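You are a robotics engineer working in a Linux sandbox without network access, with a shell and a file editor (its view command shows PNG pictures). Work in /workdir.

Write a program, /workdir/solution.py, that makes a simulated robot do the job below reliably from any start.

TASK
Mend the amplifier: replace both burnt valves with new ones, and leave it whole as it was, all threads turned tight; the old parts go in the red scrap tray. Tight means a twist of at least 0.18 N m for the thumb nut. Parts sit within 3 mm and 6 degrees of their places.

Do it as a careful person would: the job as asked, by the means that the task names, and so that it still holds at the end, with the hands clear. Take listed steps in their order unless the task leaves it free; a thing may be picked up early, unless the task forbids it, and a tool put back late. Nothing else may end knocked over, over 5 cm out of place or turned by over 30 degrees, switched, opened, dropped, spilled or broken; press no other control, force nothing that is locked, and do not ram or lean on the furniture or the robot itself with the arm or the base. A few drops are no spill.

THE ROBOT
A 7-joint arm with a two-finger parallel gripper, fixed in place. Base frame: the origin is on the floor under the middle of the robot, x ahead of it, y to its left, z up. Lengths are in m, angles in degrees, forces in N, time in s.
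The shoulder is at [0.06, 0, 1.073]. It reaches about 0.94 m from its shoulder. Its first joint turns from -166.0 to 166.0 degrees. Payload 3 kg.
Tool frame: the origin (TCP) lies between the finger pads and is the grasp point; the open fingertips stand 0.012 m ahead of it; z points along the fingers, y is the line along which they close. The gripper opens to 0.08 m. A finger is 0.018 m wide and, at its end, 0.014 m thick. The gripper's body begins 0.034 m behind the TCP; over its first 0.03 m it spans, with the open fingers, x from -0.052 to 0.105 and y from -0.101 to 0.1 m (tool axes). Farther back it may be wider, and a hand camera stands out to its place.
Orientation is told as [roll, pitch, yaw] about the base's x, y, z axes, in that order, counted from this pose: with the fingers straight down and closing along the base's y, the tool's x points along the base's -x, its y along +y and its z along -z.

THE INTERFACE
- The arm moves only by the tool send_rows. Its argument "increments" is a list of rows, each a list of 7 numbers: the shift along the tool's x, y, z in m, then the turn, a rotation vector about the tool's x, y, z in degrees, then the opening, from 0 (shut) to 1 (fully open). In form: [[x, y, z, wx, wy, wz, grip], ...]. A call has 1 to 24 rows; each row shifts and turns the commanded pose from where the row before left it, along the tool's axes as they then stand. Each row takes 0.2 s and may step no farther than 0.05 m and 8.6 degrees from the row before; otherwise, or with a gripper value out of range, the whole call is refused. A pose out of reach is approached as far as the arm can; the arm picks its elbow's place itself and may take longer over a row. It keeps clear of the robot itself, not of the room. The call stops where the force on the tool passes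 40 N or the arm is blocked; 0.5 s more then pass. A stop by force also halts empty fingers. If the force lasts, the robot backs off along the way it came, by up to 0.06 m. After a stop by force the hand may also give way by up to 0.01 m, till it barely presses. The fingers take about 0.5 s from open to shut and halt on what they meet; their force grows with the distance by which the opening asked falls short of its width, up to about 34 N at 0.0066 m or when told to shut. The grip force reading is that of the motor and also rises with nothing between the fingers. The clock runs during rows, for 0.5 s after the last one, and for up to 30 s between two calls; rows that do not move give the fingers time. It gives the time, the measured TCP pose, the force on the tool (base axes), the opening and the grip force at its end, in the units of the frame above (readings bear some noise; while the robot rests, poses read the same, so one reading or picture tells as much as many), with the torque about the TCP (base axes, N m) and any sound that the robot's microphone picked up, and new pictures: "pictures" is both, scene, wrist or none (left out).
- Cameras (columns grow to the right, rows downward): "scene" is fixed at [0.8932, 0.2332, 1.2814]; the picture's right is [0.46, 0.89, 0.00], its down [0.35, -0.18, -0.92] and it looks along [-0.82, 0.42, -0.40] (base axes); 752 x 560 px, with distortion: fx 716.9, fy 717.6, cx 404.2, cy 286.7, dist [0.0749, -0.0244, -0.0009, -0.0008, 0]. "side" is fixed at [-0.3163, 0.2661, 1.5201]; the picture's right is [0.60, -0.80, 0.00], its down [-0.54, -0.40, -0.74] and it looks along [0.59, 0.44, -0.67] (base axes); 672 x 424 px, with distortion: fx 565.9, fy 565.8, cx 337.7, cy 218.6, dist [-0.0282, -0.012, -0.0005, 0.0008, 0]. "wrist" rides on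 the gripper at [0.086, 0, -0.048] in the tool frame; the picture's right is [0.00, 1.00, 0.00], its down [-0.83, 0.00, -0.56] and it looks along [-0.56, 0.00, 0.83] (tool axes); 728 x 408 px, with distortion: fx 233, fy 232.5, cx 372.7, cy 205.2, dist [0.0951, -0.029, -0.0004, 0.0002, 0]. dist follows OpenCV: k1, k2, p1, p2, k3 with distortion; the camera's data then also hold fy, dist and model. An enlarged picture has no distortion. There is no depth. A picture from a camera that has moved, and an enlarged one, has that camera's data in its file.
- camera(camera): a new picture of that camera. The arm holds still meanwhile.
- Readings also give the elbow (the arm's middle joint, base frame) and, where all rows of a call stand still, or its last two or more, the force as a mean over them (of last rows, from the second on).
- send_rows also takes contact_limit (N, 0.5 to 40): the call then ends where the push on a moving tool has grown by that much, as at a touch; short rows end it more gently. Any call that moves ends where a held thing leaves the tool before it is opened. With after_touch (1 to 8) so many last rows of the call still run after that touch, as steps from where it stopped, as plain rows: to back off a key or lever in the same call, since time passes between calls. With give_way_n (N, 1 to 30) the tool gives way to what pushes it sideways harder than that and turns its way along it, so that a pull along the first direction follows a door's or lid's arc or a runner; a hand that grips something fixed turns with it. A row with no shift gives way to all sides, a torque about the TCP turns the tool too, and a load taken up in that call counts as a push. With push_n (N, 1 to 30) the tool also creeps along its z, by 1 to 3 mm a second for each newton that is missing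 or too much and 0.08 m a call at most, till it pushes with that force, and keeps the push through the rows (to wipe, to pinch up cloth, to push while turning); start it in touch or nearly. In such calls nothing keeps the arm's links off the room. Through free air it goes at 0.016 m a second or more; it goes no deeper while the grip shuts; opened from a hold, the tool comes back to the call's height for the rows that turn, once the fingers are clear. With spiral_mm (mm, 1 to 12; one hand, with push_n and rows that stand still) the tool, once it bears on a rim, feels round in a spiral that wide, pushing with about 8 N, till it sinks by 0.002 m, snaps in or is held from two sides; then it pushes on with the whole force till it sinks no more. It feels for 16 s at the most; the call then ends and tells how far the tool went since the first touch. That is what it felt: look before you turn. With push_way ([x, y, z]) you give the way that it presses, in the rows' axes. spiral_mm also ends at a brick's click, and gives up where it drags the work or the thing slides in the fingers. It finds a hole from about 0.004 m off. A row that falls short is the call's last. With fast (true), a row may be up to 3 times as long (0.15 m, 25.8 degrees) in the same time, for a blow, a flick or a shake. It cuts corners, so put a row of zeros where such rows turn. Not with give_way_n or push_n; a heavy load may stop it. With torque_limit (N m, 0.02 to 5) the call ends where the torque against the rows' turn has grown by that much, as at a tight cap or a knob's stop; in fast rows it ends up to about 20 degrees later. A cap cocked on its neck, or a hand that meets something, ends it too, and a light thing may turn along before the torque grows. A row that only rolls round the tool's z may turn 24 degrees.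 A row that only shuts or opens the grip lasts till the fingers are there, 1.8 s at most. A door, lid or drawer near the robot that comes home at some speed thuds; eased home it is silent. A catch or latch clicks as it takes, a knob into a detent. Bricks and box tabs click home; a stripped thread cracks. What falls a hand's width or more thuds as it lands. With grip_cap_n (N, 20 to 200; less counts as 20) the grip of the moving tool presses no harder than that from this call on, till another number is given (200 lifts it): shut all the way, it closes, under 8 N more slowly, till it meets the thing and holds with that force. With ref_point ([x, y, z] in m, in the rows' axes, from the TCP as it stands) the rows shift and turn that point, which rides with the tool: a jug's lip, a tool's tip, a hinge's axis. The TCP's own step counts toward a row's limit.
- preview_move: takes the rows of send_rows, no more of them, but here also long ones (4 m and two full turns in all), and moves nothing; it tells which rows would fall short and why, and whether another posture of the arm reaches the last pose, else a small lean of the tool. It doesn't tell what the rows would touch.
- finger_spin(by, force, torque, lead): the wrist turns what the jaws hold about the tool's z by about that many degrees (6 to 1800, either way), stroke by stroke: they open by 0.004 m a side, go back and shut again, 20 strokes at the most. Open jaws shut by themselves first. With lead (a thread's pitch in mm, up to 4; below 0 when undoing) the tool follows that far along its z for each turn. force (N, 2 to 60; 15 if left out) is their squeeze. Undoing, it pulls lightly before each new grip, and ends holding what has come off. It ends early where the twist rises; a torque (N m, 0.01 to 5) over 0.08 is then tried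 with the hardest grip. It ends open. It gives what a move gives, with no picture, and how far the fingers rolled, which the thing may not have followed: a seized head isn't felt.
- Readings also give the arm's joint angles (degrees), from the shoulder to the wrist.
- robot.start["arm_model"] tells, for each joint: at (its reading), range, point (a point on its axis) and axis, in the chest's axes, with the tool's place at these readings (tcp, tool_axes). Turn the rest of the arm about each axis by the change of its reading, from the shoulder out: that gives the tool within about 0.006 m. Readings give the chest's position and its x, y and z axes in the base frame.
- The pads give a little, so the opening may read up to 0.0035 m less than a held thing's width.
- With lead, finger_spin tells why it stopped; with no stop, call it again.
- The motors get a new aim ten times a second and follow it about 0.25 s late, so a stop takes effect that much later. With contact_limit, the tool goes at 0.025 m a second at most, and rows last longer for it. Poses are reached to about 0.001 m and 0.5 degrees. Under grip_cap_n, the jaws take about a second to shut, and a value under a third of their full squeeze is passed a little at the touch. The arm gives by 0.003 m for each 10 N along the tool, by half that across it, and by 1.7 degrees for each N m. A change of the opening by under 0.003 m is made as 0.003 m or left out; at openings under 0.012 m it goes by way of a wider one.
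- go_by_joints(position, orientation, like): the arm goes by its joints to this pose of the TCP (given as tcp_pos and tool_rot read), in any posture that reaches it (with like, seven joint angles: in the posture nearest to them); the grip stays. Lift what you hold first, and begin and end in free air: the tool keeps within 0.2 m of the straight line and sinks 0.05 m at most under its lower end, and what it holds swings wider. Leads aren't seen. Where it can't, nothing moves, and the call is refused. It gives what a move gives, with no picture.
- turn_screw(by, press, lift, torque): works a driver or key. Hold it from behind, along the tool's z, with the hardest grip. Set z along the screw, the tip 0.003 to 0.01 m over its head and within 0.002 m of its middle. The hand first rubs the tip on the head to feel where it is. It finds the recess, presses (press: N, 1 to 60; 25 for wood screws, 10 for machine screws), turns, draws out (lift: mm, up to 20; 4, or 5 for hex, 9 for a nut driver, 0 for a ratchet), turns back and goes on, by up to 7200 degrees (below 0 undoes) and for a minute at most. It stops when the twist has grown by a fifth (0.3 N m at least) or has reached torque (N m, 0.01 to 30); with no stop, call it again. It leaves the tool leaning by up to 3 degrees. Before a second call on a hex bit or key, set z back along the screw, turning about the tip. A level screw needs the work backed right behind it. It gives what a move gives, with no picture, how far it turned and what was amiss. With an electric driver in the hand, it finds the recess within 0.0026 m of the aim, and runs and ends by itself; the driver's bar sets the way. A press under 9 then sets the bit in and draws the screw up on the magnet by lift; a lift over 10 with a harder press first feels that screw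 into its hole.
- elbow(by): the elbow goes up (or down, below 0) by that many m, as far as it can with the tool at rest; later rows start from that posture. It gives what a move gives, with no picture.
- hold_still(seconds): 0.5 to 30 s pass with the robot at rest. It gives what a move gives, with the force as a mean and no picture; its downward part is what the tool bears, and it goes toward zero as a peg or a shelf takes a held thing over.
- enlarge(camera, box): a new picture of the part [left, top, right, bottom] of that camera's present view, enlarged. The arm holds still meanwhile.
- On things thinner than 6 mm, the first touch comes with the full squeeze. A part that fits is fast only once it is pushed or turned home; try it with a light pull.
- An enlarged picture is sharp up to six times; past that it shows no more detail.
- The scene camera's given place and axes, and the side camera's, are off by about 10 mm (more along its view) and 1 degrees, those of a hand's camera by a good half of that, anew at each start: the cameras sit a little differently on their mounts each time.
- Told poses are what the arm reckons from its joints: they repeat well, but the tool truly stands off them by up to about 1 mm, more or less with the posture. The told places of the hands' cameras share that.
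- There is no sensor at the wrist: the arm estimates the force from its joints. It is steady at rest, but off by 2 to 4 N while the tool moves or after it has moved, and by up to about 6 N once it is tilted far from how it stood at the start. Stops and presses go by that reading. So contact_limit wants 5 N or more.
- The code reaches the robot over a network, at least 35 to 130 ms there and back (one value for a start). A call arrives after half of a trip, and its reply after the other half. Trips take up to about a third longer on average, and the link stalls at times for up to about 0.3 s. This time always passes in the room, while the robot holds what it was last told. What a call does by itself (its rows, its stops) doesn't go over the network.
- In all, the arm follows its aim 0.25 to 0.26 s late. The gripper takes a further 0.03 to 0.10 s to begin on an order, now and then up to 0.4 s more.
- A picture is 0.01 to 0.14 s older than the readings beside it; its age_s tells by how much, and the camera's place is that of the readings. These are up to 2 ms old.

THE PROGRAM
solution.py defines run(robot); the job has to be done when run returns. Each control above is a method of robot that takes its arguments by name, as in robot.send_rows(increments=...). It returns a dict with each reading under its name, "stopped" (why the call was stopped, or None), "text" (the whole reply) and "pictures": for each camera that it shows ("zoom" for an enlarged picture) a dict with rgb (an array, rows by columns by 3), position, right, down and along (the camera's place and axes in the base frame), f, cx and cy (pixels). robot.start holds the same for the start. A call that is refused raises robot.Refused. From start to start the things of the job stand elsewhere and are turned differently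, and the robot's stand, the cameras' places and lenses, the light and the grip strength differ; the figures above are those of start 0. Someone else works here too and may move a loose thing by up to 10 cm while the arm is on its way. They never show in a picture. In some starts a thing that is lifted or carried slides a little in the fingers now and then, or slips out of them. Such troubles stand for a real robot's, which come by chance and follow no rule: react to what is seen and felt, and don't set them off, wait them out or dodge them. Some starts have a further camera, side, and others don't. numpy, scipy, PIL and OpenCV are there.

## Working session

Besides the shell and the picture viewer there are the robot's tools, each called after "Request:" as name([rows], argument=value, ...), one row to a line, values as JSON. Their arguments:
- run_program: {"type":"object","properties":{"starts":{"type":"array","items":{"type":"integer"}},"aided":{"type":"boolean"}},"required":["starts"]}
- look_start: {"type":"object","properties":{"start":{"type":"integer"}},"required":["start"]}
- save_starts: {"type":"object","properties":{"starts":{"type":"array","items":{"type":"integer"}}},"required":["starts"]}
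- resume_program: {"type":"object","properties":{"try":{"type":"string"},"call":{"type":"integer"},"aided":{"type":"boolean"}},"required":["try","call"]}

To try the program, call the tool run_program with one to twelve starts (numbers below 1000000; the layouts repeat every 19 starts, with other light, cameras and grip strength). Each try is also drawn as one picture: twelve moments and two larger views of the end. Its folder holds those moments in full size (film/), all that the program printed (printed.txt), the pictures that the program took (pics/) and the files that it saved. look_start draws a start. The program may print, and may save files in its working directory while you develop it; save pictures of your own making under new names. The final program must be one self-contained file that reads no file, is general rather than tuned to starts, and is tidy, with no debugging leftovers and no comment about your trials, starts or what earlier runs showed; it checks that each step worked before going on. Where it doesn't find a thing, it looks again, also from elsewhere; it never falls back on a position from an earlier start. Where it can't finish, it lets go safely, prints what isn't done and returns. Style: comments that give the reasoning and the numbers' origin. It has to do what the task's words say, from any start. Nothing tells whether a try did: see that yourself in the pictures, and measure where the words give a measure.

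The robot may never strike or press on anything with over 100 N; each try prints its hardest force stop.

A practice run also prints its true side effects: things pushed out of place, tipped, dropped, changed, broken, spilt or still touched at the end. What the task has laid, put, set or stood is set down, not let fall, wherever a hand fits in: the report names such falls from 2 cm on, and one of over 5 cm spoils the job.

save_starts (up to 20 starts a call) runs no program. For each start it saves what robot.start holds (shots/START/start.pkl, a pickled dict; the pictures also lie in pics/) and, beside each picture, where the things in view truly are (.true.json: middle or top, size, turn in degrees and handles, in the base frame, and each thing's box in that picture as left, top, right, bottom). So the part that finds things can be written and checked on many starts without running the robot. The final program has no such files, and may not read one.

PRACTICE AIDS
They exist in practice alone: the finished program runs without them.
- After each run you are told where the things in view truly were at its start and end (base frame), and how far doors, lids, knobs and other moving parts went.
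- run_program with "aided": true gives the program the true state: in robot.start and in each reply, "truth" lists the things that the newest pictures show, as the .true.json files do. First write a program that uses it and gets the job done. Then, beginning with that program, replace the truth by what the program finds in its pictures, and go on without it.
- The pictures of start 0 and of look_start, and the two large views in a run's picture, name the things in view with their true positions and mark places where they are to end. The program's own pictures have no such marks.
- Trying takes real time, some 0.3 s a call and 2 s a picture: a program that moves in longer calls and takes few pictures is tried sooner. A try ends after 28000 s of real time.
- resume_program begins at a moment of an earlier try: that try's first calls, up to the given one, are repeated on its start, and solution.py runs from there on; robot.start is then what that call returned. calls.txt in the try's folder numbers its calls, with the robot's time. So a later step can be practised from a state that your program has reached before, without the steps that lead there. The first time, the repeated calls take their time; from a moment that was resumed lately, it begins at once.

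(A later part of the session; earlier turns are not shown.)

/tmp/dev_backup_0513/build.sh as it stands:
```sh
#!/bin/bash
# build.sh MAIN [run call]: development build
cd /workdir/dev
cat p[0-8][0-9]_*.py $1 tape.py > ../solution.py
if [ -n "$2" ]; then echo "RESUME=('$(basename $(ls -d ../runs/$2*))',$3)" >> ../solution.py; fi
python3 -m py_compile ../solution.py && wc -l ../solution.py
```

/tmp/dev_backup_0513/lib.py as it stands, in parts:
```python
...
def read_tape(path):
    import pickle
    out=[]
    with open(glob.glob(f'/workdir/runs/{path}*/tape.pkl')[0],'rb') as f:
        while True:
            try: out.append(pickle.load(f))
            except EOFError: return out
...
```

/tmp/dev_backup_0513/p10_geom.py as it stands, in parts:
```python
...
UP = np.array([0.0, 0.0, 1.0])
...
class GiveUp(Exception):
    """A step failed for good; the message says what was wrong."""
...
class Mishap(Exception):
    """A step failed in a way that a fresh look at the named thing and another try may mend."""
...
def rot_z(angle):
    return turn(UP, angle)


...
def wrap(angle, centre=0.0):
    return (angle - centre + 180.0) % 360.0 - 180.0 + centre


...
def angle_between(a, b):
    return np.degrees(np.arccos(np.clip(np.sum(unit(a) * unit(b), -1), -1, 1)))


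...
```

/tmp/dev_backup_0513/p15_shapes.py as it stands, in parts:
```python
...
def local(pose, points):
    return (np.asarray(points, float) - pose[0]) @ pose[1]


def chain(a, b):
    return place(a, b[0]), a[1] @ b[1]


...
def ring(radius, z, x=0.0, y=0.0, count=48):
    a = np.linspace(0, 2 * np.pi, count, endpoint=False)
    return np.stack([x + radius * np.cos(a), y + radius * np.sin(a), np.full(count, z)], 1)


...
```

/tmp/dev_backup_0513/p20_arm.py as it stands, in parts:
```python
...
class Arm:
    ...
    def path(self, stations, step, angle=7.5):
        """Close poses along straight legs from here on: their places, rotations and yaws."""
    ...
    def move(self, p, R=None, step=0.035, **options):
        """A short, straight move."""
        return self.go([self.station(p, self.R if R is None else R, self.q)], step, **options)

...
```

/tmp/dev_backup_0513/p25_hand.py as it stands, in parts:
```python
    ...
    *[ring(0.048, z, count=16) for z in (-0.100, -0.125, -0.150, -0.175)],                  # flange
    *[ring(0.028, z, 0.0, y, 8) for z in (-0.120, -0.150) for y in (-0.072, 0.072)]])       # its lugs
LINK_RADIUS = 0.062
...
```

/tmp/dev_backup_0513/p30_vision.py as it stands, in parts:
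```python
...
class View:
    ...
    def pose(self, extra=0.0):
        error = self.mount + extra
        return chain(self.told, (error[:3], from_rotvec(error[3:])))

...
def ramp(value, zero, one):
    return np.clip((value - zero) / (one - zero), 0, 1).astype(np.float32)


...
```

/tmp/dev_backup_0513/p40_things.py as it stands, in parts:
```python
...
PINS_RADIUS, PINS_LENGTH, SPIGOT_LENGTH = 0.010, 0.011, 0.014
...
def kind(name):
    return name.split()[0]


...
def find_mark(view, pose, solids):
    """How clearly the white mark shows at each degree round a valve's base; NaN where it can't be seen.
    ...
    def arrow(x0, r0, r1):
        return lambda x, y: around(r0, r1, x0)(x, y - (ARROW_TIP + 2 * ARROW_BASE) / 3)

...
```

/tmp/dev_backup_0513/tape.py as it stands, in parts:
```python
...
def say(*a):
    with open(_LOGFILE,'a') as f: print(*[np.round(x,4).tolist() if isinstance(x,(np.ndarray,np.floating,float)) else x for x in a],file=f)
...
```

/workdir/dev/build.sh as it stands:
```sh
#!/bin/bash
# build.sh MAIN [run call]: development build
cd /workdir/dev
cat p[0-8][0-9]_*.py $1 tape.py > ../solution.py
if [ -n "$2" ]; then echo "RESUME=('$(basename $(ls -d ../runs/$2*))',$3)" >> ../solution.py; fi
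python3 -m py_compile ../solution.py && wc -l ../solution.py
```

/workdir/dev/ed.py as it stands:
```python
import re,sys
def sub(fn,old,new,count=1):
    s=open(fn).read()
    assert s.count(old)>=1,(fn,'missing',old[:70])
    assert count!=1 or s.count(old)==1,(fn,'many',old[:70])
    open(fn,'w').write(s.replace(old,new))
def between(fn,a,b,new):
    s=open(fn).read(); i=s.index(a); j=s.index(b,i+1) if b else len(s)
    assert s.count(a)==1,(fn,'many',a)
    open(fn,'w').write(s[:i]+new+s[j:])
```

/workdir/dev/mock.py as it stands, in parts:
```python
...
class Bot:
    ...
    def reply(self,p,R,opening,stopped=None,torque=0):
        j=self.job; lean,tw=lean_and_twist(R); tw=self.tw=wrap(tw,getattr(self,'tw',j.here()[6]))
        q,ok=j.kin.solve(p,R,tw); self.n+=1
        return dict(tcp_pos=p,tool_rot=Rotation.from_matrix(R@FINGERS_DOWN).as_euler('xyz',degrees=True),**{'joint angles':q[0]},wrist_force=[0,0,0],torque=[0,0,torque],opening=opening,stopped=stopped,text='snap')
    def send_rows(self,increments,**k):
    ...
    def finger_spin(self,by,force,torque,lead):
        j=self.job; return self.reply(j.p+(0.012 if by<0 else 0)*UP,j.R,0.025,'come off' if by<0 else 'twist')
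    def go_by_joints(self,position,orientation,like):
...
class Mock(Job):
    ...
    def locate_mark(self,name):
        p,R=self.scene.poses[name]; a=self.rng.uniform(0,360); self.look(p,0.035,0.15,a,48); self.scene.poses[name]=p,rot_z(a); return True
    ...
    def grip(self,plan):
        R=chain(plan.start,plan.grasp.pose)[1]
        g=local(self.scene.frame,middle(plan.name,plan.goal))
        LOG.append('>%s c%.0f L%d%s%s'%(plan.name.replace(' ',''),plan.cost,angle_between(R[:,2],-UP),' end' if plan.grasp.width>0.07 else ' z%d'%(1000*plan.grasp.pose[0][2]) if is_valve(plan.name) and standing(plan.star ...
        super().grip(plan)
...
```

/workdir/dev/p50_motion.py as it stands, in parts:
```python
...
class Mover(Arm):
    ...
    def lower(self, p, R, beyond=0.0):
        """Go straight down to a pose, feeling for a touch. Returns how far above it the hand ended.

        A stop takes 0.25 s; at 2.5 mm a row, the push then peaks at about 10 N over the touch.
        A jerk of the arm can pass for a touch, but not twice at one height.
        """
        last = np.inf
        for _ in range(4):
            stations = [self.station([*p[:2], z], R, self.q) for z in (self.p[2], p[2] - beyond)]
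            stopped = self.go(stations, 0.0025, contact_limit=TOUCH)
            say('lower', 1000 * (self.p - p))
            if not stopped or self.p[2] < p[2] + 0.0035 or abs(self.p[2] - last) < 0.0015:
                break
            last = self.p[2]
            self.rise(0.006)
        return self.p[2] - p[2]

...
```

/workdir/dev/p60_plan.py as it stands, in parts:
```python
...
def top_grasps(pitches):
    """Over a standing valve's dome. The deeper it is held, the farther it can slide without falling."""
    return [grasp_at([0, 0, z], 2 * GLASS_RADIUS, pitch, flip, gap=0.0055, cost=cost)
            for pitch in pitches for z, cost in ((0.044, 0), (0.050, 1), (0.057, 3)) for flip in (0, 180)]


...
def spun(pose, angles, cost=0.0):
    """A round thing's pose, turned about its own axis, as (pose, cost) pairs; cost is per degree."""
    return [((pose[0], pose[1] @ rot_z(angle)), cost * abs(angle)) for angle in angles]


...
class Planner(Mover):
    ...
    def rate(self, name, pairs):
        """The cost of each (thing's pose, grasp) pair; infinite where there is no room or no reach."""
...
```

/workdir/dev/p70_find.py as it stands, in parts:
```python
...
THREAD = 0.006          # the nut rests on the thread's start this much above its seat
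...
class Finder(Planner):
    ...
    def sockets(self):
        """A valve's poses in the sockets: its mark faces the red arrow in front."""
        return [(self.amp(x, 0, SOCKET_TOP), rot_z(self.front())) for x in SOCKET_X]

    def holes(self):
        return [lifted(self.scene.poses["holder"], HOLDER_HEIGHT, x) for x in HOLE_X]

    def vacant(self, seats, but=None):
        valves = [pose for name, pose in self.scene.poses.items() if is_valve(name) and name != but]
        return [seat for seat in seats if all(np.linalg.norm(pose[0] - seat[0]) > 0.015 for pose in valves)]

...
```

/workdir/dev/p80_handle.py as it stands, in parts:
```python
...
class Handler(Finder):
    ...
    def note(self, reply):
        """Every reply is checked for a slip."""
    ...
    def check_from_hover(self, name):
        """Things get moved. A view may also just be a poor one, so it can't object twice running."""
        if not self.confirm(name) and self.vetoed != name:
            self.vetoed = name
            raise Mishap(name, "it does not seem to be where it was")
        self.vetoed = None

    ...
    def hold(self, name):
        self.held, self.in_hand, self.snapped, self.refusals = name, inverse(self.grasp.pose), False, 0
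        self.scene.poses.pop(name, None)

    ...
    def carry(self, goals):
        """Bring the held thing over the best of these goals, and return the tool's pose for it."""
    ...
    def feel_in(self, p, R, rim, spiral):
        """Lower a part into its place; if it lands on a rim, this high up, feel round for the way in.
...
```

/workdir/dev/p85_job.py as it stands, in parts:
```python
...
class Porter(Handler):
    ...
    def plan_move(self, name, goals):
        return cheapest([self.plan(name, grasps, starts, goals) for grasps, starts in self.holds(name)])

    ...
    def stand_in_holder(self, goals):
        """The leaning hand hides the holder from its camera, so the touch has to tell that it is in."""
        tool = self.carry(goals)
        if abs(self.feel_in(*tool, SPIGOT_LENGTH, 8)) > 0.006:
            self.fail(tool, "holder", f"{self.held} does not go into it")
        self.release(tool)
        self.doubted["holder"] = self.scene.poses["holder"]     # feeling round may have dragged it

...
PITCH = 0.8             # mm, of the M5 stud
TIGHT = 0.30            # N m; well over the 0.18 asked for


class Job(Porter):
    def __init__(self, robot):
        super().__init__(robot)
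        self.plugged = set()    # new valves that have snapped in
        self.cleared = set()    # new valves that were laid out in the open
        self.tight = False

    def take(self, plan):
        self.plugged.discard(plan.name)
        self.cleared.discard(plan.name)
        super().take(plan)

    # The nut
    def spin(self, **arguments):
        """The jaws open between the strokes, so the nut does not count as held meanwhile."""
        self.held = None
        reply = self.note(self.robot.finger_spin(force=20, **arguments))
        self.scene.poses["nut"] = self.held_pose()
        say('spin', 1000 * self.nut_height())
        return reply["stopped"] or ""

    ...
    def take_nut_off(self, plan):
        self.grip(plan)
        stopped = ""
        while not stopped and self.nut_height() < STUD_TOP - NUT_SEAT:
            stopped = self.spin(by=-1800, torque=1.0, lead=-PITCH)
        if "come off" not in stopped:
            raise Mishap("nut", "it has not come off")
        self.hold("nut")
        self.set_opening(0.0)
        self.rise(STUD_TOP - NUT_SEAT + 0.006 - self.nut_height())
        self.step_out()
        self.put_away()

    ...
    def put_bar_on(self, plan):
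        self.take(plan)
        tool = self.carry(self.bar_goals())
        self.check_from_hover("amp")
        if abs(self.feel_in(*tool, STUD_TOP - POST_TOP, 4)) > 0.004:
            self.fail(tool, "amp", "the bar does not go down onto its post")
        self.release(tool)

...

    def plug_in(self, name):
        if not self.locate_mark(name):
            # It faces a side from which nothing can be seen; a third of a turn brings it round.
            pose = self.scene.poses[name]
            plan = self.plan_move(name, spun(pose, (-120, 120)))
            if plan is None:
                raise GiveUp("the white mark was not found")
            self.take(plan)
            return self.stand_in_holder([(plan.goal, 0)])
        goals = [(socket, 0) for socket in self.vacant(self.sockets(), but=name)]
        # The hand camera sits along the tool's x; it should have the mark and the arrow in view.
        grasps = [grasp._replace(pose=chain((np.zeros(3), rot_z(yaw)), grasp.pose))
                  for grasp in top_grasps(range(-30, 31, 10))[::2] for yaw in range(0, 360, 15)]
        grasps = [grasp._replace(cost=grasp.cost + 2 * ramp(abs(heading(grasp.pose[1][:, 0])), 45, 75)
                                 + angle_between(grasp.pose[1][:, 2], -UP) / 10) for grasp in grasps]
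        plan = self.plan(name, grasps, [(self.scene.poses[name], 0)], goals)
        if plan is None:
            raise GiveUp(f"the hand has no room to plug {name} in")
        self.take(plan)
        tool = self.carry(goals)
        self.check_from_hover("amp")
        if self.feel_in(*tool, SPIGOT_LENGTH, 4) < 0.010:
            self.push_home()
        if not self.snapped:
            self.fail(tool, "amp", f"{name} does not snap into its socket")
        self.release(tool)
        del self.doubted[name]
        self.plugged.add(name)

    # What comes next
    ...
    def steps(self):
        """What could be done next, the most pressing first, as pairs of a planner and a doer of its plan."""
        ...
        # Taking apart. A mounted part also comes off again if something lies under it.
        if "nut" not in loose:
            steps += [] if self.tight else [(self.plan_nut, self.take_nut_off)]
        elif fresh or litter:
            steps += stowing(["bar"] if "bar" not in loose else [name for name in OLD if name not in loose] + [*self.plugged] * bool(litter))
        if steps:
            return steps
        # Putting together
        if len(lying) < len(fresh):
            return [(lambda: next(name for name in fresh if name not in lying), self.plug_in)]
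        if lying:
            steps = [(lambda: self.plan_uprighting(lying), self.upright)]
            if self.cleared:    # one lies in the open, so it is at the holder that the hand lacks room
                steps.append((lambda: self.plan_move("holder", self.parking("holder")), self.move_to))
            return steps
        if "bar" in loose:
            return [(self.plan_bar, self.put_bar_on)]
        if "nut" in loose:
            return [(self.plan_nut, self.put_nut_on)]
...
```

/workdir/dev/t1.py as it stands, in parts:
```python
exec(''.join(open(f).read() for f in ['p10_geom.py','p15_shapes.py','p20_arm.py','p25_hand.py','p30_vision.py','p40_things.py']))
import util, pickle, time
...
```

```bash
cd /workdir/dev; python3 - <<'E'
from ed import *
sub('p25_hand.py','''    *[ring(0.028, z''','''    *[ring(0.056, z, count=16) for z in (-0.190, -0.215, -0.240, -0.265, -0.290)],          # the last motor
    *[ring(0.028, z''')
f='p50_motion.py'
sub(f,'''            if not stopped or self.p[2] < p[2] + 0.0035 or''','''            if "was asked" not in (stopped or "") or self.p[2] < p[2] + 0.0035 or''')
f='p85_job.py'
between(f,'        self.grip(plan)\n        stopped = ""','        self.hold("nut")','''        self.grip(plan)
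        p, R, stopped, turned = self.p, self.R, "", 0.0
        while not stopped and turned < 2 * THREAD:
            # Its light pulls let the hand creep up the nut, so it is put back by the turns made.
            self.move([*p[:2], p[2] + min(turned, THREAD)], self.R)
            stopped = self.spin(by=-1800, torque=1.0, lead=-PITCH)
            turned += max(180, abs(self.reply["fingers rolled"])) / 360 * PITCH / 1000
        if "come off" not in stopped:
            raise Mishap("nut", "it has not come off")
''')
sub(f,'p, R, stopped, turned = self.p, self.R, "", 0.0','p, stopped, turned = self.p, "", 0.0')
between(f,'    def plug_in(self, name):','        self.check_from_hover("amp")\n        if self.feel_in(*tool, SPIGOT_LENGTH, 4)','''    def find_mark(self, name):
        """If the mark faces a side from which nothing can be seen, a third of a turn brings it round."""
        if self.locate_mark(name):
            return self.marked.add(name)
        plan = self.plan_move(name, spun(self.scene.poses[name], (-120, 120)))
        if plan is None:
            raise GiveUp("the white mark was not found")
        self.stand_anew(plan)

    def stand_anew(self, plan):
        self.take(plan)
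        self.stand_in_holder([(plan.goal, 0)])

    def socket_goals(self, name):
        return [(socket, 0) for socket in self.vacant(self.sockets(), but=name)]

    def plan_plugging(self, name):
        return self.plan(name, plugging_grasps(), [(self.scene.poses[name], 0)], self.socket_goals(name))

    def plan_turning(self, name):
        """The hand that suits the socket may not suit the valve as it stands; it then stands it anew."""
        grasps = plugging_grasps()
        costs = np.min([self.rate(name, [(socket, grasp) for grasp in grasps]) for socket, _ in self.socket_goals(name)], 0)
        costs += [grasp.cost for grasp in grasps]
        best = np.argsort(costs)[:30]
        goals = [(pose, np.min(costs[best] + self.rate(name, [(pose, grasps[k]) for k in best])))
                 for hole in self.vacant(self.holes(), but=name) for pose, _ in spun(hole, range(0, 360, 30))]
        return self.plan_move(name, [(pose, 2 * cost) for pose, cost in goals if np.isfinite(cost)])

    def plug_in(self, plan):
        name = plan.name
        self.take(plan)
        tool = self.carry(self.socket_goals(name))
''')
sub(f,'''TIGHT = 0.30            # N m; well over the 0.18 asked for

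''','''TIGHT = 0.30            # N m; well over the 0.18 asked for


def plugging_grasps():
    """From all sides of the mark; best with the hand camera, along the tool's x, over mark and arrow."""
    return [grasp._replace(pose=chain((np.zeros(3), rot_z(yaw)), grasp.pose),
                           cost=grasp.cost + angle_between(grasp.pose[1][:, 2], -UP) / 10 + 2 * ramp(abs(wrap(yaw - 180)), 45, 75))
            for grasp in top_grasps(range(-40, 41, 10))[::2] for yaw in range(0, 360, 15)]

''')
sub(f,'''        self.tight = False
''','''        self.marked = set()     # standing ones whose pose tells where the mark is
        self.tight = False
''')
sub(f,'''        self.cleared.discard(plan.name)
''','''        self.cleared.discard(plan.name)
        self.marked.discard(plan.name)
''')
sub(f,'''        if len(lying) < len(fresh):
            return [(lambda: next(name for name in fresh if name not in lying), self.plug_in)]
''','''        for name in fresh:
            if name in self.marked:
                return [(lambda: self.plan_plugging(name), self.plug_in), (lambda: self.plan_turning(name), self.stand_anew)]
            if name not in lying:
                return [(lambda: name, self.find_mark)]
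''')
sub(f,'''                del self.doubted[name]
                if not''','''                del self.doubted[name]
                self.marked.discard(name)
                if not''')
E
python3 - <<'E'
import sys; sys.path.insert(0,'/workdir/dev')
from lib import *
for g in plugging_grasps()[4*72:4*72+24:3]: print(round(g.cost,1), np.round(g.pose[1][:,0],2), g.pose[0])
E
sed -i "s/return self.reply(j.p+(0.012 if by<0 else 0)\*UP,j.R,0.025,'come off' if by<0 else 'twist')/return {**self.reply(j.p+(0.012 if by<0 else 0)*UP,j.R,0.025,'come off' if by<0 else 'twist'),'fingers rolled':900}/" mock.py; grep -n "find_mark" p*.py
```

```text
2.0 [-1.  0.  0.] [0.    0.    0.044]
2.0 [-0.71 -0.71  0.  ] [0.    0.    0.044]
2.0 [-0. -1.  0.] [0.    0.    0.044]
0.0 [ 0.71 -0.71  0.  ] [0.    0.    0.044]
0.0 [ 1. -0.  0.] [0.    0.    0.044]
0.0 [0.71 0.71 0.  ] [0.    0.    0.044]
2.0 [0. 1. 0.] [0.    0.    0.044]
2.0 [-0.71  0.71  0.  ] [0.    0.    0.044]
p40_things.py:149:def find_mark(view, pose, solids):
p70_find.py:328:            clear = find_mark(view, now, self.scene.solids(name, "bench", "clutter"))
p85_job.py:270:    def find_mark(self, name):
p85_job.py:350:                return [(lambda: name, self.find_mark)]
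```

```bash
cd /workdir/dev; sed -i 's/def find_mark(self, name)/def seek_mark(self, name)/; s/self.find_mark)/self.seek_mark)/' p85_job.py; (./mk mock.py 18 1 12 2 15 0 > /tmp/mock.txt 2>&1 &) ; cat > t44.py <<'E'
from lib import *
for d in sorted(glob.glob('/workdir/runs/0*/tape.pkl')):
    run=d.split('/')[-2]
    if run<'013': continue
    try: t=read_tape(run)
    except Exception: continue
    g=None; prev=None
    for n,(name,k,r) in enumerate(t):
        if name in('camera','enlarge') or 'tcp_pos' not in r: continue
        shut=name=='send_rows' and k['increments'][-1][6]<0.01
        if r['grasp_force']>15 and r['opening']>0.02 and g is None: g=(n,r)
        elif g and name=='send_rows' and shut and ('left the tool' in (r['stopped'] or '') or r['opening']<g[1]['opening']-0.004):
            print(run,'#%d'%n,'calls after grip',n-g[0],'width %.3f'%g[1]['opening'],'t prev %.1f now %.1f'%(prev['time']-g[1]['time'],r['time']-g[1]['time']),'moved',np.round(1000*(np.array(r['tcp_pos'])-g[1]['tcp_pos'])),(r['stopped'] or '')[:18],len(k['increments']),r['opening']); g=None
        elif g and not shut: g=None
        prev=r
E
python3 t44.py; ls -d ../runs/0{1[3-9],2}*/ | wc -l
```

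```text
022_start45 #58 calls after grip 1 width 0.031 t prev 0.0 now 1.6 moved [ 1. -0. 45.] stopped in row 4:  4 0.0
022_start47 #52 calls after grip 3 width 0.025 t prev 2.6 now 7.0 moved [-172.    4.  -68.] stopped in row 19: 22 0.0
022_start47 #75 calls after grip 3 width 0.024 t prev 2.1 now 4.7 moved [-27.   5.  42.] stopped in row 9:  9 0.0
022_start48 #51 calls after grip 3 width 0.025 t prev 2.2 now 6.6 moved [-115.  150.  -89.] stopped in row 19: 20 0.0
023_start58 #259 calls after grip 2 width 0.073 t prev 1.3 now 4.2 moved [  29. -203.   55.] stopped in row 11: 11 0.0635
023_start69 #165 calls after grip 2 width 0.056 t prev 1.3 now 2.0 moved [-2. -4. 44.] stopped in row 1:  3 0.0
024_start86 #153 calls after grip 1 width 0.027 t prev 0.0 now 1.4 moved [-0.  0. 44.]  4 0.0174
36
```

```bash
cd /workdir/dev; cat > drop.py <<'E'
# ---- practice only: lets held things fall, to exercise the recovery ----
DROP=dict(nut=0.45,bar=0.45,old=0.25,new=0.2,holder=0.0); DROPMAX=4
_hold=Job.hold; _send=Job.send
def _h(self,name):
    _hold(self,name)
    if not hasattr(self,'_rng'):
        self._rng=np.random.default_rng(int(abs(self.robot.start['pictures']['wrist']['cx'])*1000)); self._drops=0; self._last=None
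    self._left=self._rng.integers(2,24) if self._drops<DROPMAX and self._rng.random()<DROP[kind(name)] and self._last!=name else None
    self._last=None
def _s(self,steps,**o):
    if self.held and getattr(self,'_left',None) is not None and not o and np.abs(steps).max()>0:
        if self._left<len(steps):
            k=self._left; self._left=None; self._drops+=1; self._last=self.held
            g=min(1,(self.grasp.width+0.006)/0.08)
            rows=[[*map(float,s),0.0] for s in steps[:k]][-22:]+[[*map(float,s),g] for s in (list(steps[k:k+2])+[np.zeros(6)])[:2]]
            r=self.robot.send_rows(increments=rows); r=self.robot.send_rows(increments=[[0]*7])
            say('DROPPED',self.held,1000*local(self.scene.frame,r['tcp_pos']))
            self.note({**r,'stopped':'left the tool'})
        self._left-=len(steps)
    return _send(self,steps,**o)
Job.hold=_h; Job.send=_s
E
sleep 200; cat /tmp/mock.txt | sed -e 's/>nut c[0-9]* L0 >bar c[0-9]* L0//' -e 's/>bar c[0-9]* L0 >nut c[0-9]* L0//' | cut -c1-330
```

```text
18 OK 28s 136calls  >old0 c3 L39 z44 >old1 c4 L29 z44 >new1 c3 L21 >new1 c3 L19 z44 >new0 c11 L24 end ! (105,-145) >new0 c3 L21 >new0 c3 L19 z44 
12 OK 56s 169calls  >old0 c3 L39 z44 >old1 c3 L39 z44 >new1 c5 L1 end (90,-145) >new1 c3 L21 >new1 c3 L19 z44 >holder c5 L0 ! (270,5) >new0 c9 L8 end ! (90,-145) >new0 c3 L21 >new0 c3 L19 z44  >holder c1 L0 (275,51)
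15 OK 48s 165calls  >old0 c4 L29 z44 MISS1 >old1 c3 L39 z44 >new1 c6 L8 end (105,-145) >new1 c3 L21 >new1 c2 L9 z44 >holder c6 L14 (345,5) >new0 c5 L12 (105,-145) >new0 c3 L21 >new0 c3 L9 z44  >holder c0 L0 (237,22)
1 OK 89s 180calls  >old0 c3 L39 z44 >old1 c4 L29 z44 >new1 c1 L1 (105,-130) >new1 c3 L21 >new1 c3 L9 z44 >holder c13 L7 ! (-14,-129) >holder c5 L0 (255,5) >new0 c16 L30 ! (120,-130) >new0 c3 L21 >new0 c3 L19 z44  >holder c3 L0 (253,51)
2 OK 36s 150calls  >old0 c3 L39 z44 >old1 c4 L39 z44 >new1 c7 L1 end (90,-145) >new1 c3 L21 >new1 c3 L9 z44 >new0 c11 L28 ! (105,-145) >new0 c3 L21 >new0 c8 L9 z56 
0 OK 31s 153calls  >old0 c3 L39 z44 >old1 c4 L39 z44 >new0 c6 L1 end (105,-145) >new0 c3 L21 >new0 c3 L9 z44 >new1 c12 L32 end ! (104,-130) >new1 c3 L21 >new1 c3 L19 z44 
```

```bash
cd /workdir/dev; ./build.sh drop.py
```

```text
2361 ../solution.py
```

Request:
run_program(starts=[7,26,45,11,5,6,8,9], aided=true)

```text
start 7: the program ran to its end; ended at 81 s after 43 calls; force stops 0; side effects: amp nut is still touched; picture: runs/025_start7/film.png
truly, at the start (base frame, m): retainer bar middle [0.315, 0.513, 0.874], turned -45.0 degrees; power valve middle [0.588, 0.299, 0.755], turned -63.0 degrees; power valve middle [0.555, 0.354, 0.793], turned -71.0 degrees; thumb nut middle [0.315, 0.513, 0.885], turned -45.0 degrees; burnt valve middle [0.288, 0.54, 0.829], turned -45.0 degrees; burnt valve middle [0.342, 0.486, 0.829], turned -45.0 degrees; red scrap tray top [0.44, 0.238, 0.744], turned 141.0 degrees; scrap tray middle [0.44, 0.238, 0.756], turned -39.0 degrees; switch washer middle [0.523, 0.093, 0.756], turned -45.0 degrees; small pickup ring middle [0.592, 0.097, 0.757], turned 45.0 degrees; switch nut middle [0.56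, 0.057, 0.758], turned -45.0 degrees; valve holder middle [0.544, 0.386, 0.752], turned -71.0 degrees; large pickup ring middle [0.64, 0.145, 0.757], turned 45.0 degrees; parts board middle [0.648, 0.153, 0.749], turned -45.0 degrees; switch tip middle [0.591, 0.025, 0.756], turned -45.0 degrees; bridge pickup middle [0.689, 0.194, 0.761], turned 45.0 degrees
truly, at the end (base frame, m): retainer bar middle [0.315, 0.513, 0.874], turned -45.0 degrees; power valve middle [0.588, 0.299, 0.755], turned -63.0 degrees; power valve middle [0.555, 0.354, 0.793], turned -71.0 degrees; thumb nut middle [0.315, 0.513, 0.885], turned -45.0 degrees; burnt valve middle [0.288, 0.54, 0.829], turned -45.0 degrees; burnt valve middle [0.342, 0.486, 0.829], turned -45.0 degrees; red scrap tray top [0.44, 0.238, 0.744], turned 141.0 degrees; amplifier chassis middle [0.339, 0.537, 0.815], turned -45.0 degrees; leaflet middle [0.583, 0.566, 0.882], turned -46.0 degrees; valve holder middle [0.544, 0.386, 0.752], turned -71.0 degrees; scrap tray middle [0.44, 0.238, 0.756], turned -39.0 degrees; duster middle [0.152, 0.854, 0.757], its own corners [[0.063, 0.849, 0.741], [0.097, 0.788, 0.75], [0.246, 0.921, 0.741], [0.131, 0.937, 0.742]], 26% lying open
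eturn self.send(steps, **options)
           ~~~~~~~~~^^^^^^^^^^^^^^^^^^
  File "solution.py", line 2302, in _s
    if self.held and getattr(self,'_left',None) is not None and not o and np.abs(steps).max()>0:
                                                                          ~~~~~~~~~~~~~~~~~^^
    return umr_maximum(a, axis, None, out, keepdims, initial, where)
ValueError: zero-size array to reduction operation maximum which has no identity

start 26: the program ran to its end; ended at 83 s after 43 calls; force stops 0; side effects: amp nut is still touched; picture: runs/025_start26/film.png
truly, at the start (base frame, m): retainer bar middle [0.315, 0.513, 0.874], turned -45.0 degrees; power valve middle [0.588, 0.299, 0.755], turned -63.0 degrees; power valve middle [0.555, 0.354, 0.793], turned -71.0 degrees; thumb nut middle [0.315, 0.513, 0.885], turned -45.0 degrees; burnt valve middle [0.288, 0.54, 0.829], turned -45.0 degrees; burnt valve middle [0.342, 0.486, 0.829], turned -45.0 degrees; red scrap tray top [0.44, 0.238, 0.744], turned 141.0 degrees; scrap tray middle [0.44, 0.238, 0.756], turned -39.0 degrees; switch washer middle [0.523, 0.093, 0.756], turned -45.0 degrees; valve holder middle [0.544, 0.386, 0.752], turned -71.0 degrees; switch nut middle [0.56, 0.057, 0.758], turned -45.0 degrees; amplifier chassis middle [0.339, 0.537, 0.815], turned -45.0 degrees; small pickup ring middle [0.592, 0.097, 0.757], turned 45.0 degrees
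truly, at the end (base frame, m): retainer bar middle [0.315, 0.513, 0.874], turned -45.0 degrees; power valve middle [0.588, 0.299, 0.755], turned -63.0 degrees; power valve middle [0.555, 0.354, 0.793], turned -71.0 degrees; thumb nut middle [0.315, 0.513, 0.885], turned -45.0 degrees; burnt valve middle [0.288, 0.54, 0.829], turned -45.0 degrees; burnt valve middle [0.342, 0.486, 0.829], turned -45.0 degrees; red scrap tray top [0.44, 0.238, 0.744], turned 141.0 degrees; amplifier chassis middle [0.339, 0.537, 0.815], turned -45.0 degrees; leaflet middle [0.583, 0.566, 0.882], turned -46.0 degrees; valve holder middle [0.544, 0.386, 0.752], turned -71.0 degrees; scrap tray middle [0.44, 0.238, 0.756], turned -39.0 degrees; duster middle [0.152, 0.854, 0.757], its own corners [[0.063, 0.849, 0.741], [0.097, 0.788, 0.75], [0.246, 0.921, 0.741], [0.131, 0.937, 0.742]], 26% lying open
eturn self.send(steps, **options)
           ~~~~~~~~~^^^^^^^^^^^^^^^^^^
  File "solution.py", line 2302, in _s
    if self.held and getattr(self,'_left',None) is not None and not o and np.abs(steps).max()>0:
                                                                          ~~~~~~~~~~~~~~~~~^^
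    return umr_maximum(a, axis, None, out, keepdims, initial, where)
ValueError: zero-size array to reduction operation maximum which has no identity

start 45: the program ran to its end; ended at 88 s after 49 calls; force stops 0; side effects: amp nut is still touched; picture: runs/025_start45/film.png
truly, at the start (base frame, m): retainer bar middle [0.315, 0.513, 0.874], turned -45.0 degrees; power valve middle [0.588, 0.299, 0.755], turned -63.0 degrees; power valve middle [0.555, 0.354, 0.793], turned -71.0 degrees; thumb nut middle [0.315, 0.513, 0.885], turned -45.0 degrees; burnt valve middle [0.288, 0.54, 0.829], turned -45.0 degrees; burnt valve middle [0.342, 0.486, 0.829], turned -45.0 degrees; red scrap tray top [0.44, 0.238, 0.744], turned 141.0 degrees; amplifier chassis middle [0.339, 0.537, 0.815], turned -45.0 degrees
truly, at the end (base frame, m): retainer bar middle [0.315, 0.513, 0.874], turned -45.0 degrees; power valve middle [0.588, 0.299, 0.755], turned -63.0 degrees; power valve middle [0.555, 0.354, 0.793], turned -71.0 degrees; thumb nut middle [0.315, 0.513, 0.885], turned -45.0 degrees; burnt valve middle [0.288, 0.54, 0.829], turned -45.0 degrees; burnt valve middle [0.342, 0.486, 0.829], turned -45.0 degrees; red scrap tray top [0.44, 0.238, 0.744], turned 141.0 degrees; amplifier chassis middle [0.339, 0.537, 0.815], turned -45.0 degrees; leaflet middle [0.583, 0.566, 0.882], turned -46.0 degrees; valve holder middle [0.544, 0.386, 0.752], turned -71.0 degrees; scrap tray middle [0.44, 0.238, 0.756], turned -39.0 degrees; duster middle [0.152, 0.854, 0.757], its own corners [[0.063, 0.849, 0.741], [0.097, 0.788, 0.75], [0.246, 0.921, 0.741], [0.131, 0.937, 0.742]], 26% lying open
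eturn self.send(steps, **options)
           ~~~~~~~~~^^^^^^^^^^^^^^^^^^
  File "solution.py", line 2302, in _s
    if self.held and getattr(self,'_left',None) is not None and not o and np.abs(steps).max()>0:
                                                                          ~~~~~~~~~~~~~~~~~^^
    return umr_maximum(a, axis, None, out, keepdims, initial, where)
ValueError: zero-size array to reduction operation maximum which has no identity

start 11: the program ran to its end; ended at 94 s after 49 calls; force stops 0; side effects: amp nut is still touched; picture: runs/025_start11/film.png
truly, at the start (base frame, m): retainer bar middle [0.032, 0.725, 0.874], turned -45.0 degrees; power valve middle [0.376, 0.544, 0.755], turned -70.0 degrees; power valve middle [0.327, 0.47, 0.756], turned 14.0 degrees; thumb nut middle [0.032, 0.725, 0.885], turned -45.0 degrees; burnt valve middle [0.005, 0.752, 0.829], turned -45.0 degrees; burnt valve middle [0.059, 0.698, 0.829], turned -45.0 degrees; red scrap tray top [0.147, 0.46, 0.744], turned 145.0 degrees; scrap tray middle [0.147, 0.46, 0.756], turned -35.0 degrees; valve holder middle [0.263, 0.567, 0.752], turned -45.0 degrees
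truly, at the end (base frame, m): retainer bar middle [0.032, 0.725, 0.874], turned -45.0 degrees; power valve middle [0.376, 0.544, 0.755], turned -70.0 degrees; power valve middle [0.327, 0.47, 0.756], turned 14.0 degrees; thumb nut middle [0.032, 0.725, 0.885], turned -45.0 degrees; burnt valve middle [0.005, 0.752, 0.829], turned -45.0 degrees; burnt valve middle [0.059, 0.698, 0.829], turned -45.0 degrees; red scrap tray top [0.147, 0.46, 0.744], turned 145.0 degrees; amplifier chassis middle [0.056, 0.749, 0.815], turned -45.0 degrees; leaflet middle [0.285, 0.795, 0.882], turned -45.0 degrees; valve holder middle [0.263, 0.567, 0.752], turned -45.0 degrees; scrap tray middle [0.147, 0.46, 0.756], turned -35.0 degrees; duster middle [-0.131, 1.066, 0.757], its own corners [[-0.219, 1.062, 0.741], [-0.186, 1.0, 0.75], [-0.037, 1.133, 0.741], [-0.152, 1.149, 0.742]], 26% lying open
eturn self.send(steps, **options)
           ~~~~~~~~~^^^^^^^^^^^^^^^^^^
  File "solution.py", line 2302, in _s
    if self.held and getattr(self,'_left',None) is not None and not o and np.abs(steps).max()>0:
                                                                          ~~~~~~~~~~~~~~~~~^^
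    return umr_maximum(a, axis, None, out, keepdims, initial, where)
ValueError: zero-size array to reduction operation maximum which has no identity

start 5: the program ran to its end; ended at 100 s after 49 calls; force stops 0; side effects: amp nut is still touched; picture: runs/025_start5/film.png
truly, at the start (base frame, m): retainer bar middle [0.103, 0.654, 0.874], turned -45.0 degrees; power valve middle [0.431, 0.473, 0.755], turned -153.0 degrees; power valve middle [0.38, 0.535, 0.755], turned -4.0 degrees; thumb nut middle [0.103, 0.654, 0.885], turned -45.0 degrees; burnt valve middle [0.076, 0.681, 0.829], turned -45.0 degrees; burnt valve middle [0.129, 0.627, 0.829], turned -45.0 degrees; red scrap tray top [0.217, 0.366, 0.744], turned 140.0 degrees; scrap tray middle [0.217, 0.366, 0.756], turned -40.0 degrees
truly, at the end (base frame, m): retainer bar middle [0.103, 0.654, 0.874], turned -45.0 degrees; power valve middle [0.431, 0.473, 0.755], turned -153.0 degrees; power valve middle [0.38, 0.535, 0.755], turned -4.0 degrees; thumb nut middle [0.102, 0.654, 0.885], turned -45.0 degrees; burnt valve middle [0.076, 0.681, 0.829], turned -45.0 degrees; burnt valve middle [0.129, 0.627, 0.829], turned -45.0 degrees; red scrap tray top [0.217, 0.366, 0.744], turned 140.0 degrees; amplifier chassis middle [0.127, 0.679, 0.815], turned -45.0 degrees; leaflet middle [0.351, 0.725, 0.882], turned -45.0 degrees; valve holder middle [0.327, 0.498, 0.752], turned -45.0 degrees; scrap tray middle [0.217, 0.366, 0.756], turned -40.0 degrees; duster middle [-0.06, 0.996, 0.757], its own corners [[-0.149, 0.991, 0.741], [-0.115, 0.929, 0.75], [0.034, 1.062, 0.741], [-0.081, 1.078, 0.742]], 26% lying open
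eturn self.send(steps, **options)
           ~~~~~~~~~^^^^^^^^^^^^^^^^^^
  File "solution.py", line 2302, in _s
    if self.held and getattr(self,'_left',None) is not None and not o and np.abs(steps).max()>0:
                                                                          ~~~~~~~~~~~~~~~~~^^
    return umr_maximum(a, axis, None, out, keepdims, initial, where)
ValueError: zero-size array to reduction operation maximum which has no identity

start 6: the program ran to its end; ended at 92 s after 49 calls; force stops 0; side effects: amp nut is still touched; picture: runs/025_start6/film.png
truly, at the start (base frame, m): retainer bar middle [0.244, 0.583, 0.874], turned -45.0 degrees; power valve middle [0.444, 0.376, 0.755], turned -141.0 degrees; power valve middle [0.6, 0.408, 0.755], turned 115.0 degrees; thumb nut middle [0.244, 0.583, 0.885], turned -45.0 degrees; burnt valve middle [0.217, 0.61, 0.829], turned -45.0 degrees; burnt valve middle [0.271, 0.556, 0.829], turned -45.0 degrees; red scrap tray top [0.372, 0.292, 0.744], turned 137.0 degrees
truly, at the end (base frame, m): retainer bar middle [0.244, 0.583, 0.874], turned -45.0 degrees; power valve middle [0.444, 0.376, 0.755], turned -141.0 degrees; power valve middle [0.6, 0.408, 0.755], turned 115.0 degrees; thumb nut middle [0.244, 0.583, 0.885], turned -45.0 degrees; burnt valve middle [0.217, 0.61, 0.829], turned -45.0 degrees; burnt valve middle [0.271, 0.556, 0.829], turned -45.0 degrees; red scrap tray top [0.372, 0.292, 0.744], turned 137.0 degrees; amplifier chassis middle [0.269, 0.608, 0.815], turned -45.0 degrees; leaflet middle [0.474, 0.671, 0.882], turned -45.0 degrees; valve holder middle [0.475, 0.426, 0.752], turned -45.0 degrees; scrap tray middle [0.372, 0.292, 0.756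], turned -43.0 degrees; duster middle [0.081, 0.925, 0.757], its own corners [[-0.007, 0.92, 0.741], [0.026, 0.859, 0.75], [0.175, 0.992, 0.741], [0.06, 1.007, 0.742]], 26% lying open
eturn self.send(steps, **options)
           ~~~~~~~~~^^^^^^^^^^^^^^^^^^
  File "solution.py", line 2302, in _s
    if self.held and getattr(self,'_left',None) is not None and not o and np.abs(steps).max()>0:
                                                                          ~~~~~~~~~~~~~~~~~^^
    return umr_maximum(a, axis, None, out, keepdims, initial, where)
ValueError: zero-size array to reduction operation maximum which has no identity

start 8: the program ran to its end; ended at 165 s after 97 calls; force stops 0; side effects: amp nut is still touched; picture: runs/025_start8/film.png
truly, at the start (base frame, m): retainer bar middle [0.492, 0.548, 0.874], turned -45.0 degrees; power valve middle [0.735, 0.332, 0.755], turned 45.0 degrees; power valve middle [0.807, 0.353, 0.755], turned -171.0 degrees; thumb nut middle [0.491, 0.548, 0.885], turned -45.0 degrees; burnt valve middle [0.465, 0.575, 0.829], turned -45.0 degrees; burnt valve middle [0.518, 0.521, 0.829], turned -45.0 degrees; red scrap tray top [0.614, 0.275, 0.744], turned 129.0 degrees
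truly, at the end (base frame, m): retainer bar middle [0.491, 0.548, 0.874], turned -45.0 degrees; power valve middle [0.735, 0.332, 0.755], turned 45.0 degrees; power valve middle [0.807, 0.353, 0.755], turned -171.0 degrees; thumb nut middle [0.491, 0.548, 0.885], turned -44.0 degrees; burnt valve middle [0.464, 0.575, 0.829], turned -45.0 degrees; burnt valve middle [0.518, 0.521, 0.829], turned -45.0 degrees; red scrap tray top [0.614, 0.275, 0.744], turned 129.0 degrees; amplifier chassis middle [0.516, 0.573, 0.815], turned -45.0 degrees; leaflet middle [0.695, 0.659, 0.882], turned -45.0 degrees; valve holder middle [0.719, 0.415, 0.752], turned -47.0 degrees; scrap tray middle [0.614, 0.275, 0.756], turned -51.0 degrees; duster middle [0.329, 0.889, 0.757], its own corners [[0.24, 0.885, 0.741], [0.273, 0.823, 0.75], [0.423, 0.956, 0.741], [0.308, 0.972, 0.742]], 26% lying open
nut: it does not seem to be where it was
nut: a finger met something on its way down
eturn self.send(steps, **options)
           ~~~~~~~~~^^^^^^^^^^^^^^^^^^
  File "solution.py", line 2302, in _s
    if self.held and getattr(self,'_left',None) is not None and not o and np.abs(steps).max()>0:
                                                                          ~~~~~~~~~~~~~~~~~^^
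    return umr_maximum(a, axis, None, out, keepdims, initial, where)
ValueError: zero-size array to reduction operation maximum which has no identity

start 9: the program ran to its end; ended at 90 s after 49 calls; force stops 0; side effects: amp nut is still touched; picture: runs/025_start9/film.png
truly, at the start (base frame, m): retainer bar middle [0.103, 0.654, 0.874], turned -45.0 degrees; power valve middle [0.427, 0.496, 0.755], turned -153.0 degrees; power valve middle [0.321, 0.445, 0.755], turned -118.0 degrees; thumb nut middle [0.103, 0.654, 0.885], turned -45.0 degrees; burnt valve middle [0.076, 0.681, 0.829], turned -45.0 degrees; burnt valve middle [0.129, 0.627, 0.829], turned -45.0 degrees; red scrap tray top [0.227, 0.369, 0.744], turned 140.0 degrees; bridge pickup middle [0.477, 0.336, 0.761], turned 45.0 degrees; large pickup ring middle [0.428, 0.286, 0.757], turned 45.0 degrees; small pickup ring middle [0.38, 0.238, 0.757], turned 45.0 degrees; parts board middle [0.436, 0.295, 0.749], turned -45.0 degrees; neck pickup middle [0.523, 0.381, 0.761], turned 45.0 degrees; switch nut middle [0.348, 0.198, 0.758], turned -45.0 degrees; switch washer middle [0.311, 0.235, 0.756], turned -45.0 degrees; switch tip middle [0.379, 0.167, 0.756], turned -45.0 degrees; valve holder middle [0.355, 0.502, 0.752], turned -47.0 degrees
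truly, at the end (base frame, m): retainer bar middle [0.103, 0.654, 0.874], turned -45.0 degrees; power valve middle [0.427, 0.496, 0.755], turned -153.0 degrees; power valve middle [0.321, 0.445, 0.755], turned -118.0 degrees; thumb nut middle [0.103, 0.654, 0.885], turned -45.0 degrees; burnt valve middle [0.076, 0.681, 0.829], turned -45.0 degrees; burnt valve middle [0.129, 0.627, 0.829], turned -45.0 degrees; red scrap tray top [0.227, 0.369, 0.744], turned 140.0 degrees; amplifier chassis middle [0.127, 0.679, 0.815], turned -45.0 degrees; leaflet middle [0.309, 0.76, 0.882], turned -46.0 degrees; valve holder middle [0.355, 0.502, 0.752], turned -47.0 degrees; scrap tray middle [0.227, 0.369, 0.756], turned -40.0 degrees; duster middle [-0.06, 0.996, 0.757], its own corners [[-0.149, 0.991, 0.741], [-0.115, 0.929, 0.75], [0.034, 1.062, 0.741], [-0.081, 1.078, 0.742]], 26% lying open
eturn self.send(steps, **options)
           ~~~~~~~~~^^^^^^^^^^^^^^^^^^
  File "solution.py", line 2302, in _s
    if self.held and getattr(self,'_left',None) is not None and not o and np.abs(steps).max()>0:
                                                                          ~~~~~~~~~~~~~~~~~^^
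    return umr_maximum(a, axis, None, out, keepdims, initial, where)
ValueError: zero-size array to reduction operation maximum which has no identity
```

```bash
cd /workdir/dev; sed -i 's/and not o and np.abs(steps).max()>0:/and not o and len(steps) and np.abs(steps).max()>0:/' drop.py; W=170 ./lg 025_start8 0 97 | grep -v "^@[0-9]*  " | head -50
```

```text
@14 calibrate [0.5006,0.5545,0.7422] -45.6845 0.4958 [-0.0008,0.0055,0.0096,0.6121,0.1533,0.3492]
@14 calibrate [0.5016,0.5528,0.7454] -46.4669 0.4678 [-0.0002,0.0058,0.0001,0.4181,-0.1873,1.0917]
#16 send_r 20r contact=6.0 t33 [0.4999,0.5543,0.9046] [0,0,52] F [0,0,0] Tz 0.11 o 0.0 30 q [64,39,-15,88,11,54,-6] stopped in row 14: TOUCH
@16 lower [-0.6934,-0.1656,20.4026]
#18 send_r 12r contact=6.0 t36 [0.5003,0.5542,0.9044] [0,0,52] F [0,0,1] Tz 0.05 o 0.0 30 q [63,39,-15,87,12,55,-6] stopped in row 6: TOUCH
@18 lower [-0.2934,-0.2656,20.2026]
@19 calibrate [0.5,0.5488,0.7394] -45.3125 0.6059 [-0.0044,0.0003,0.008,0.5493,0.1174,-0.0651]
@19 calibrate [0.5002,0.5538,0.7394] -45.3122 0.4113 [-0.0006,0.0015,0.0032,0.099,0.153,-0.0391]
@21 spot card 1.0 [277.0,137.0,8.0]
@21 examine card 1.0 [279.4278,140.0884,8.0029] 0.2606
@23 spot tray 0.8578 [280.2639,-103.6538,8.0]
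@23 examine tray 0.7009 [280.8242,-105.6911,7.9933] 174.1015
@23 spot holder 1.548 [254.0,68.0,8.0]
@27 examine holder 0.9806 [250.1445,70.6473,8.2652] 178.4675
@31 examine new 0 0.2223 [284.1212,74.5809,53.2613] 178.4675
@31 examine new 0 0.2559 [210.4688,71.6916,53.2652] 178.4675
@33 spot new 0 0.7678 [325.0,20.0,16.0]
@39 examine new 0 0.4219 [322.5557,22.0929,15.5881] 9.6047
@39 spot new 0 0.5347 [356.3945,87.6147,16.0]
@45 examine new 0 0.4193 [354.2348,88.7959,15.656] 154.8796
@45 spot new 0 0.3672 [300.7489,16.0814,16.0]
@45 spot new 0 0.0 [25.0,-90.0,16.0]
@45 spot new 0 0.0 [127.0706,-156.0229,16.0]
@45 spot new 0 0.0 [2.9687,-139.1589,16.0]
@47 spot new 0 0.8135 [319.0,22.0,16.0]
@53 examine new 0 0.4512 [322.6717,22.2309,15.6373] 9.8422
@53 spot new 1 0.5356 [356.3945,87.6147,16.0]
@59 examine new 1 0.4408 [354.0063,88.8633,15.5541] 154.7999
@59 spot new 1 0.3278 [355.1364,88.8883,16.0]
@59 spot new 1 0.29 [336.3945,95.6147,16.0]
@59 spot new 1 0.0 [87.0706,-116.0229,16.0]
@59 spot new 1 0.0 [78.9687,-98.8411,16.0]
@59 spot new 1 0.0 [-2.9879,-71.0177,16.0]
@61 spot new 1 0.6061 [356.3945,93.6147,16.0]
@67 examine new 1 0.6056 [345.5622,82.0318,15.5098] 153.8352
@67 PLAN nut 0.0738 [0.0,0.0,14.8] [0.0,0.0,-1.0] 26.0 goal [0.0,0.0,146.0]
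@69 confirm nut 0.2086 [2.5502,-0.3666,-0.0084] -0.0
@69 MISHAP nut: it does not seem to be where it was
@74 amp again 0.8741 [-1.9543,4.92,0.07] [0.0087,0.0075,-0.0243]
@78 examine nut 0.7316 [-4.4484,1.6301,146.2413] -0.0
@78 PLAN nut 0.0724 [0.0,0.0,14.8] [0.0,0.0,-1.0] 26.0 goal [-4.4484,1.6301,146.2413]
@80 confirm nut 0.4146 [-1.1416,-1.6146,-0.0155] -0.0
#81 send_r 20r contact=6.0 t146 [0.4983,0.5539,0.9044] [0,0,135] F [0,0,2] Tz 0.15 o 0.0437 1 q [60,39,-11,88,8,54,-88] stopped in row 18: TOUCH
@81 lower [0.2505,0.8155,11.9443]
#83 send_r 9r contact=6.0 t148 [0.4986,0.5536,0.9042] [0,0,135] F [0,0,1] Tz 0.08 o 0.0437 0 q [60,38,-10,88,8,54,-87] stopped in row 7: TOUCH
@83 lower [0.5505,0.5155,11.7443]
@83 MISHAP nut: a finger met something on its way down
@89 amp again 0.7467 [-0.6565,0.3653,-0.0296] [0.0018,-0.0,-0.0093]
@93 examine nut 0.7463 [-3.8366,1.4373,146.2298] -0.0
@93 PLAN nut 1.9636 [0.0,0.0,14.8] [0.0,0.0,-1.0] 26.0 goal [-3.8366,1.4373,146.2298]
```

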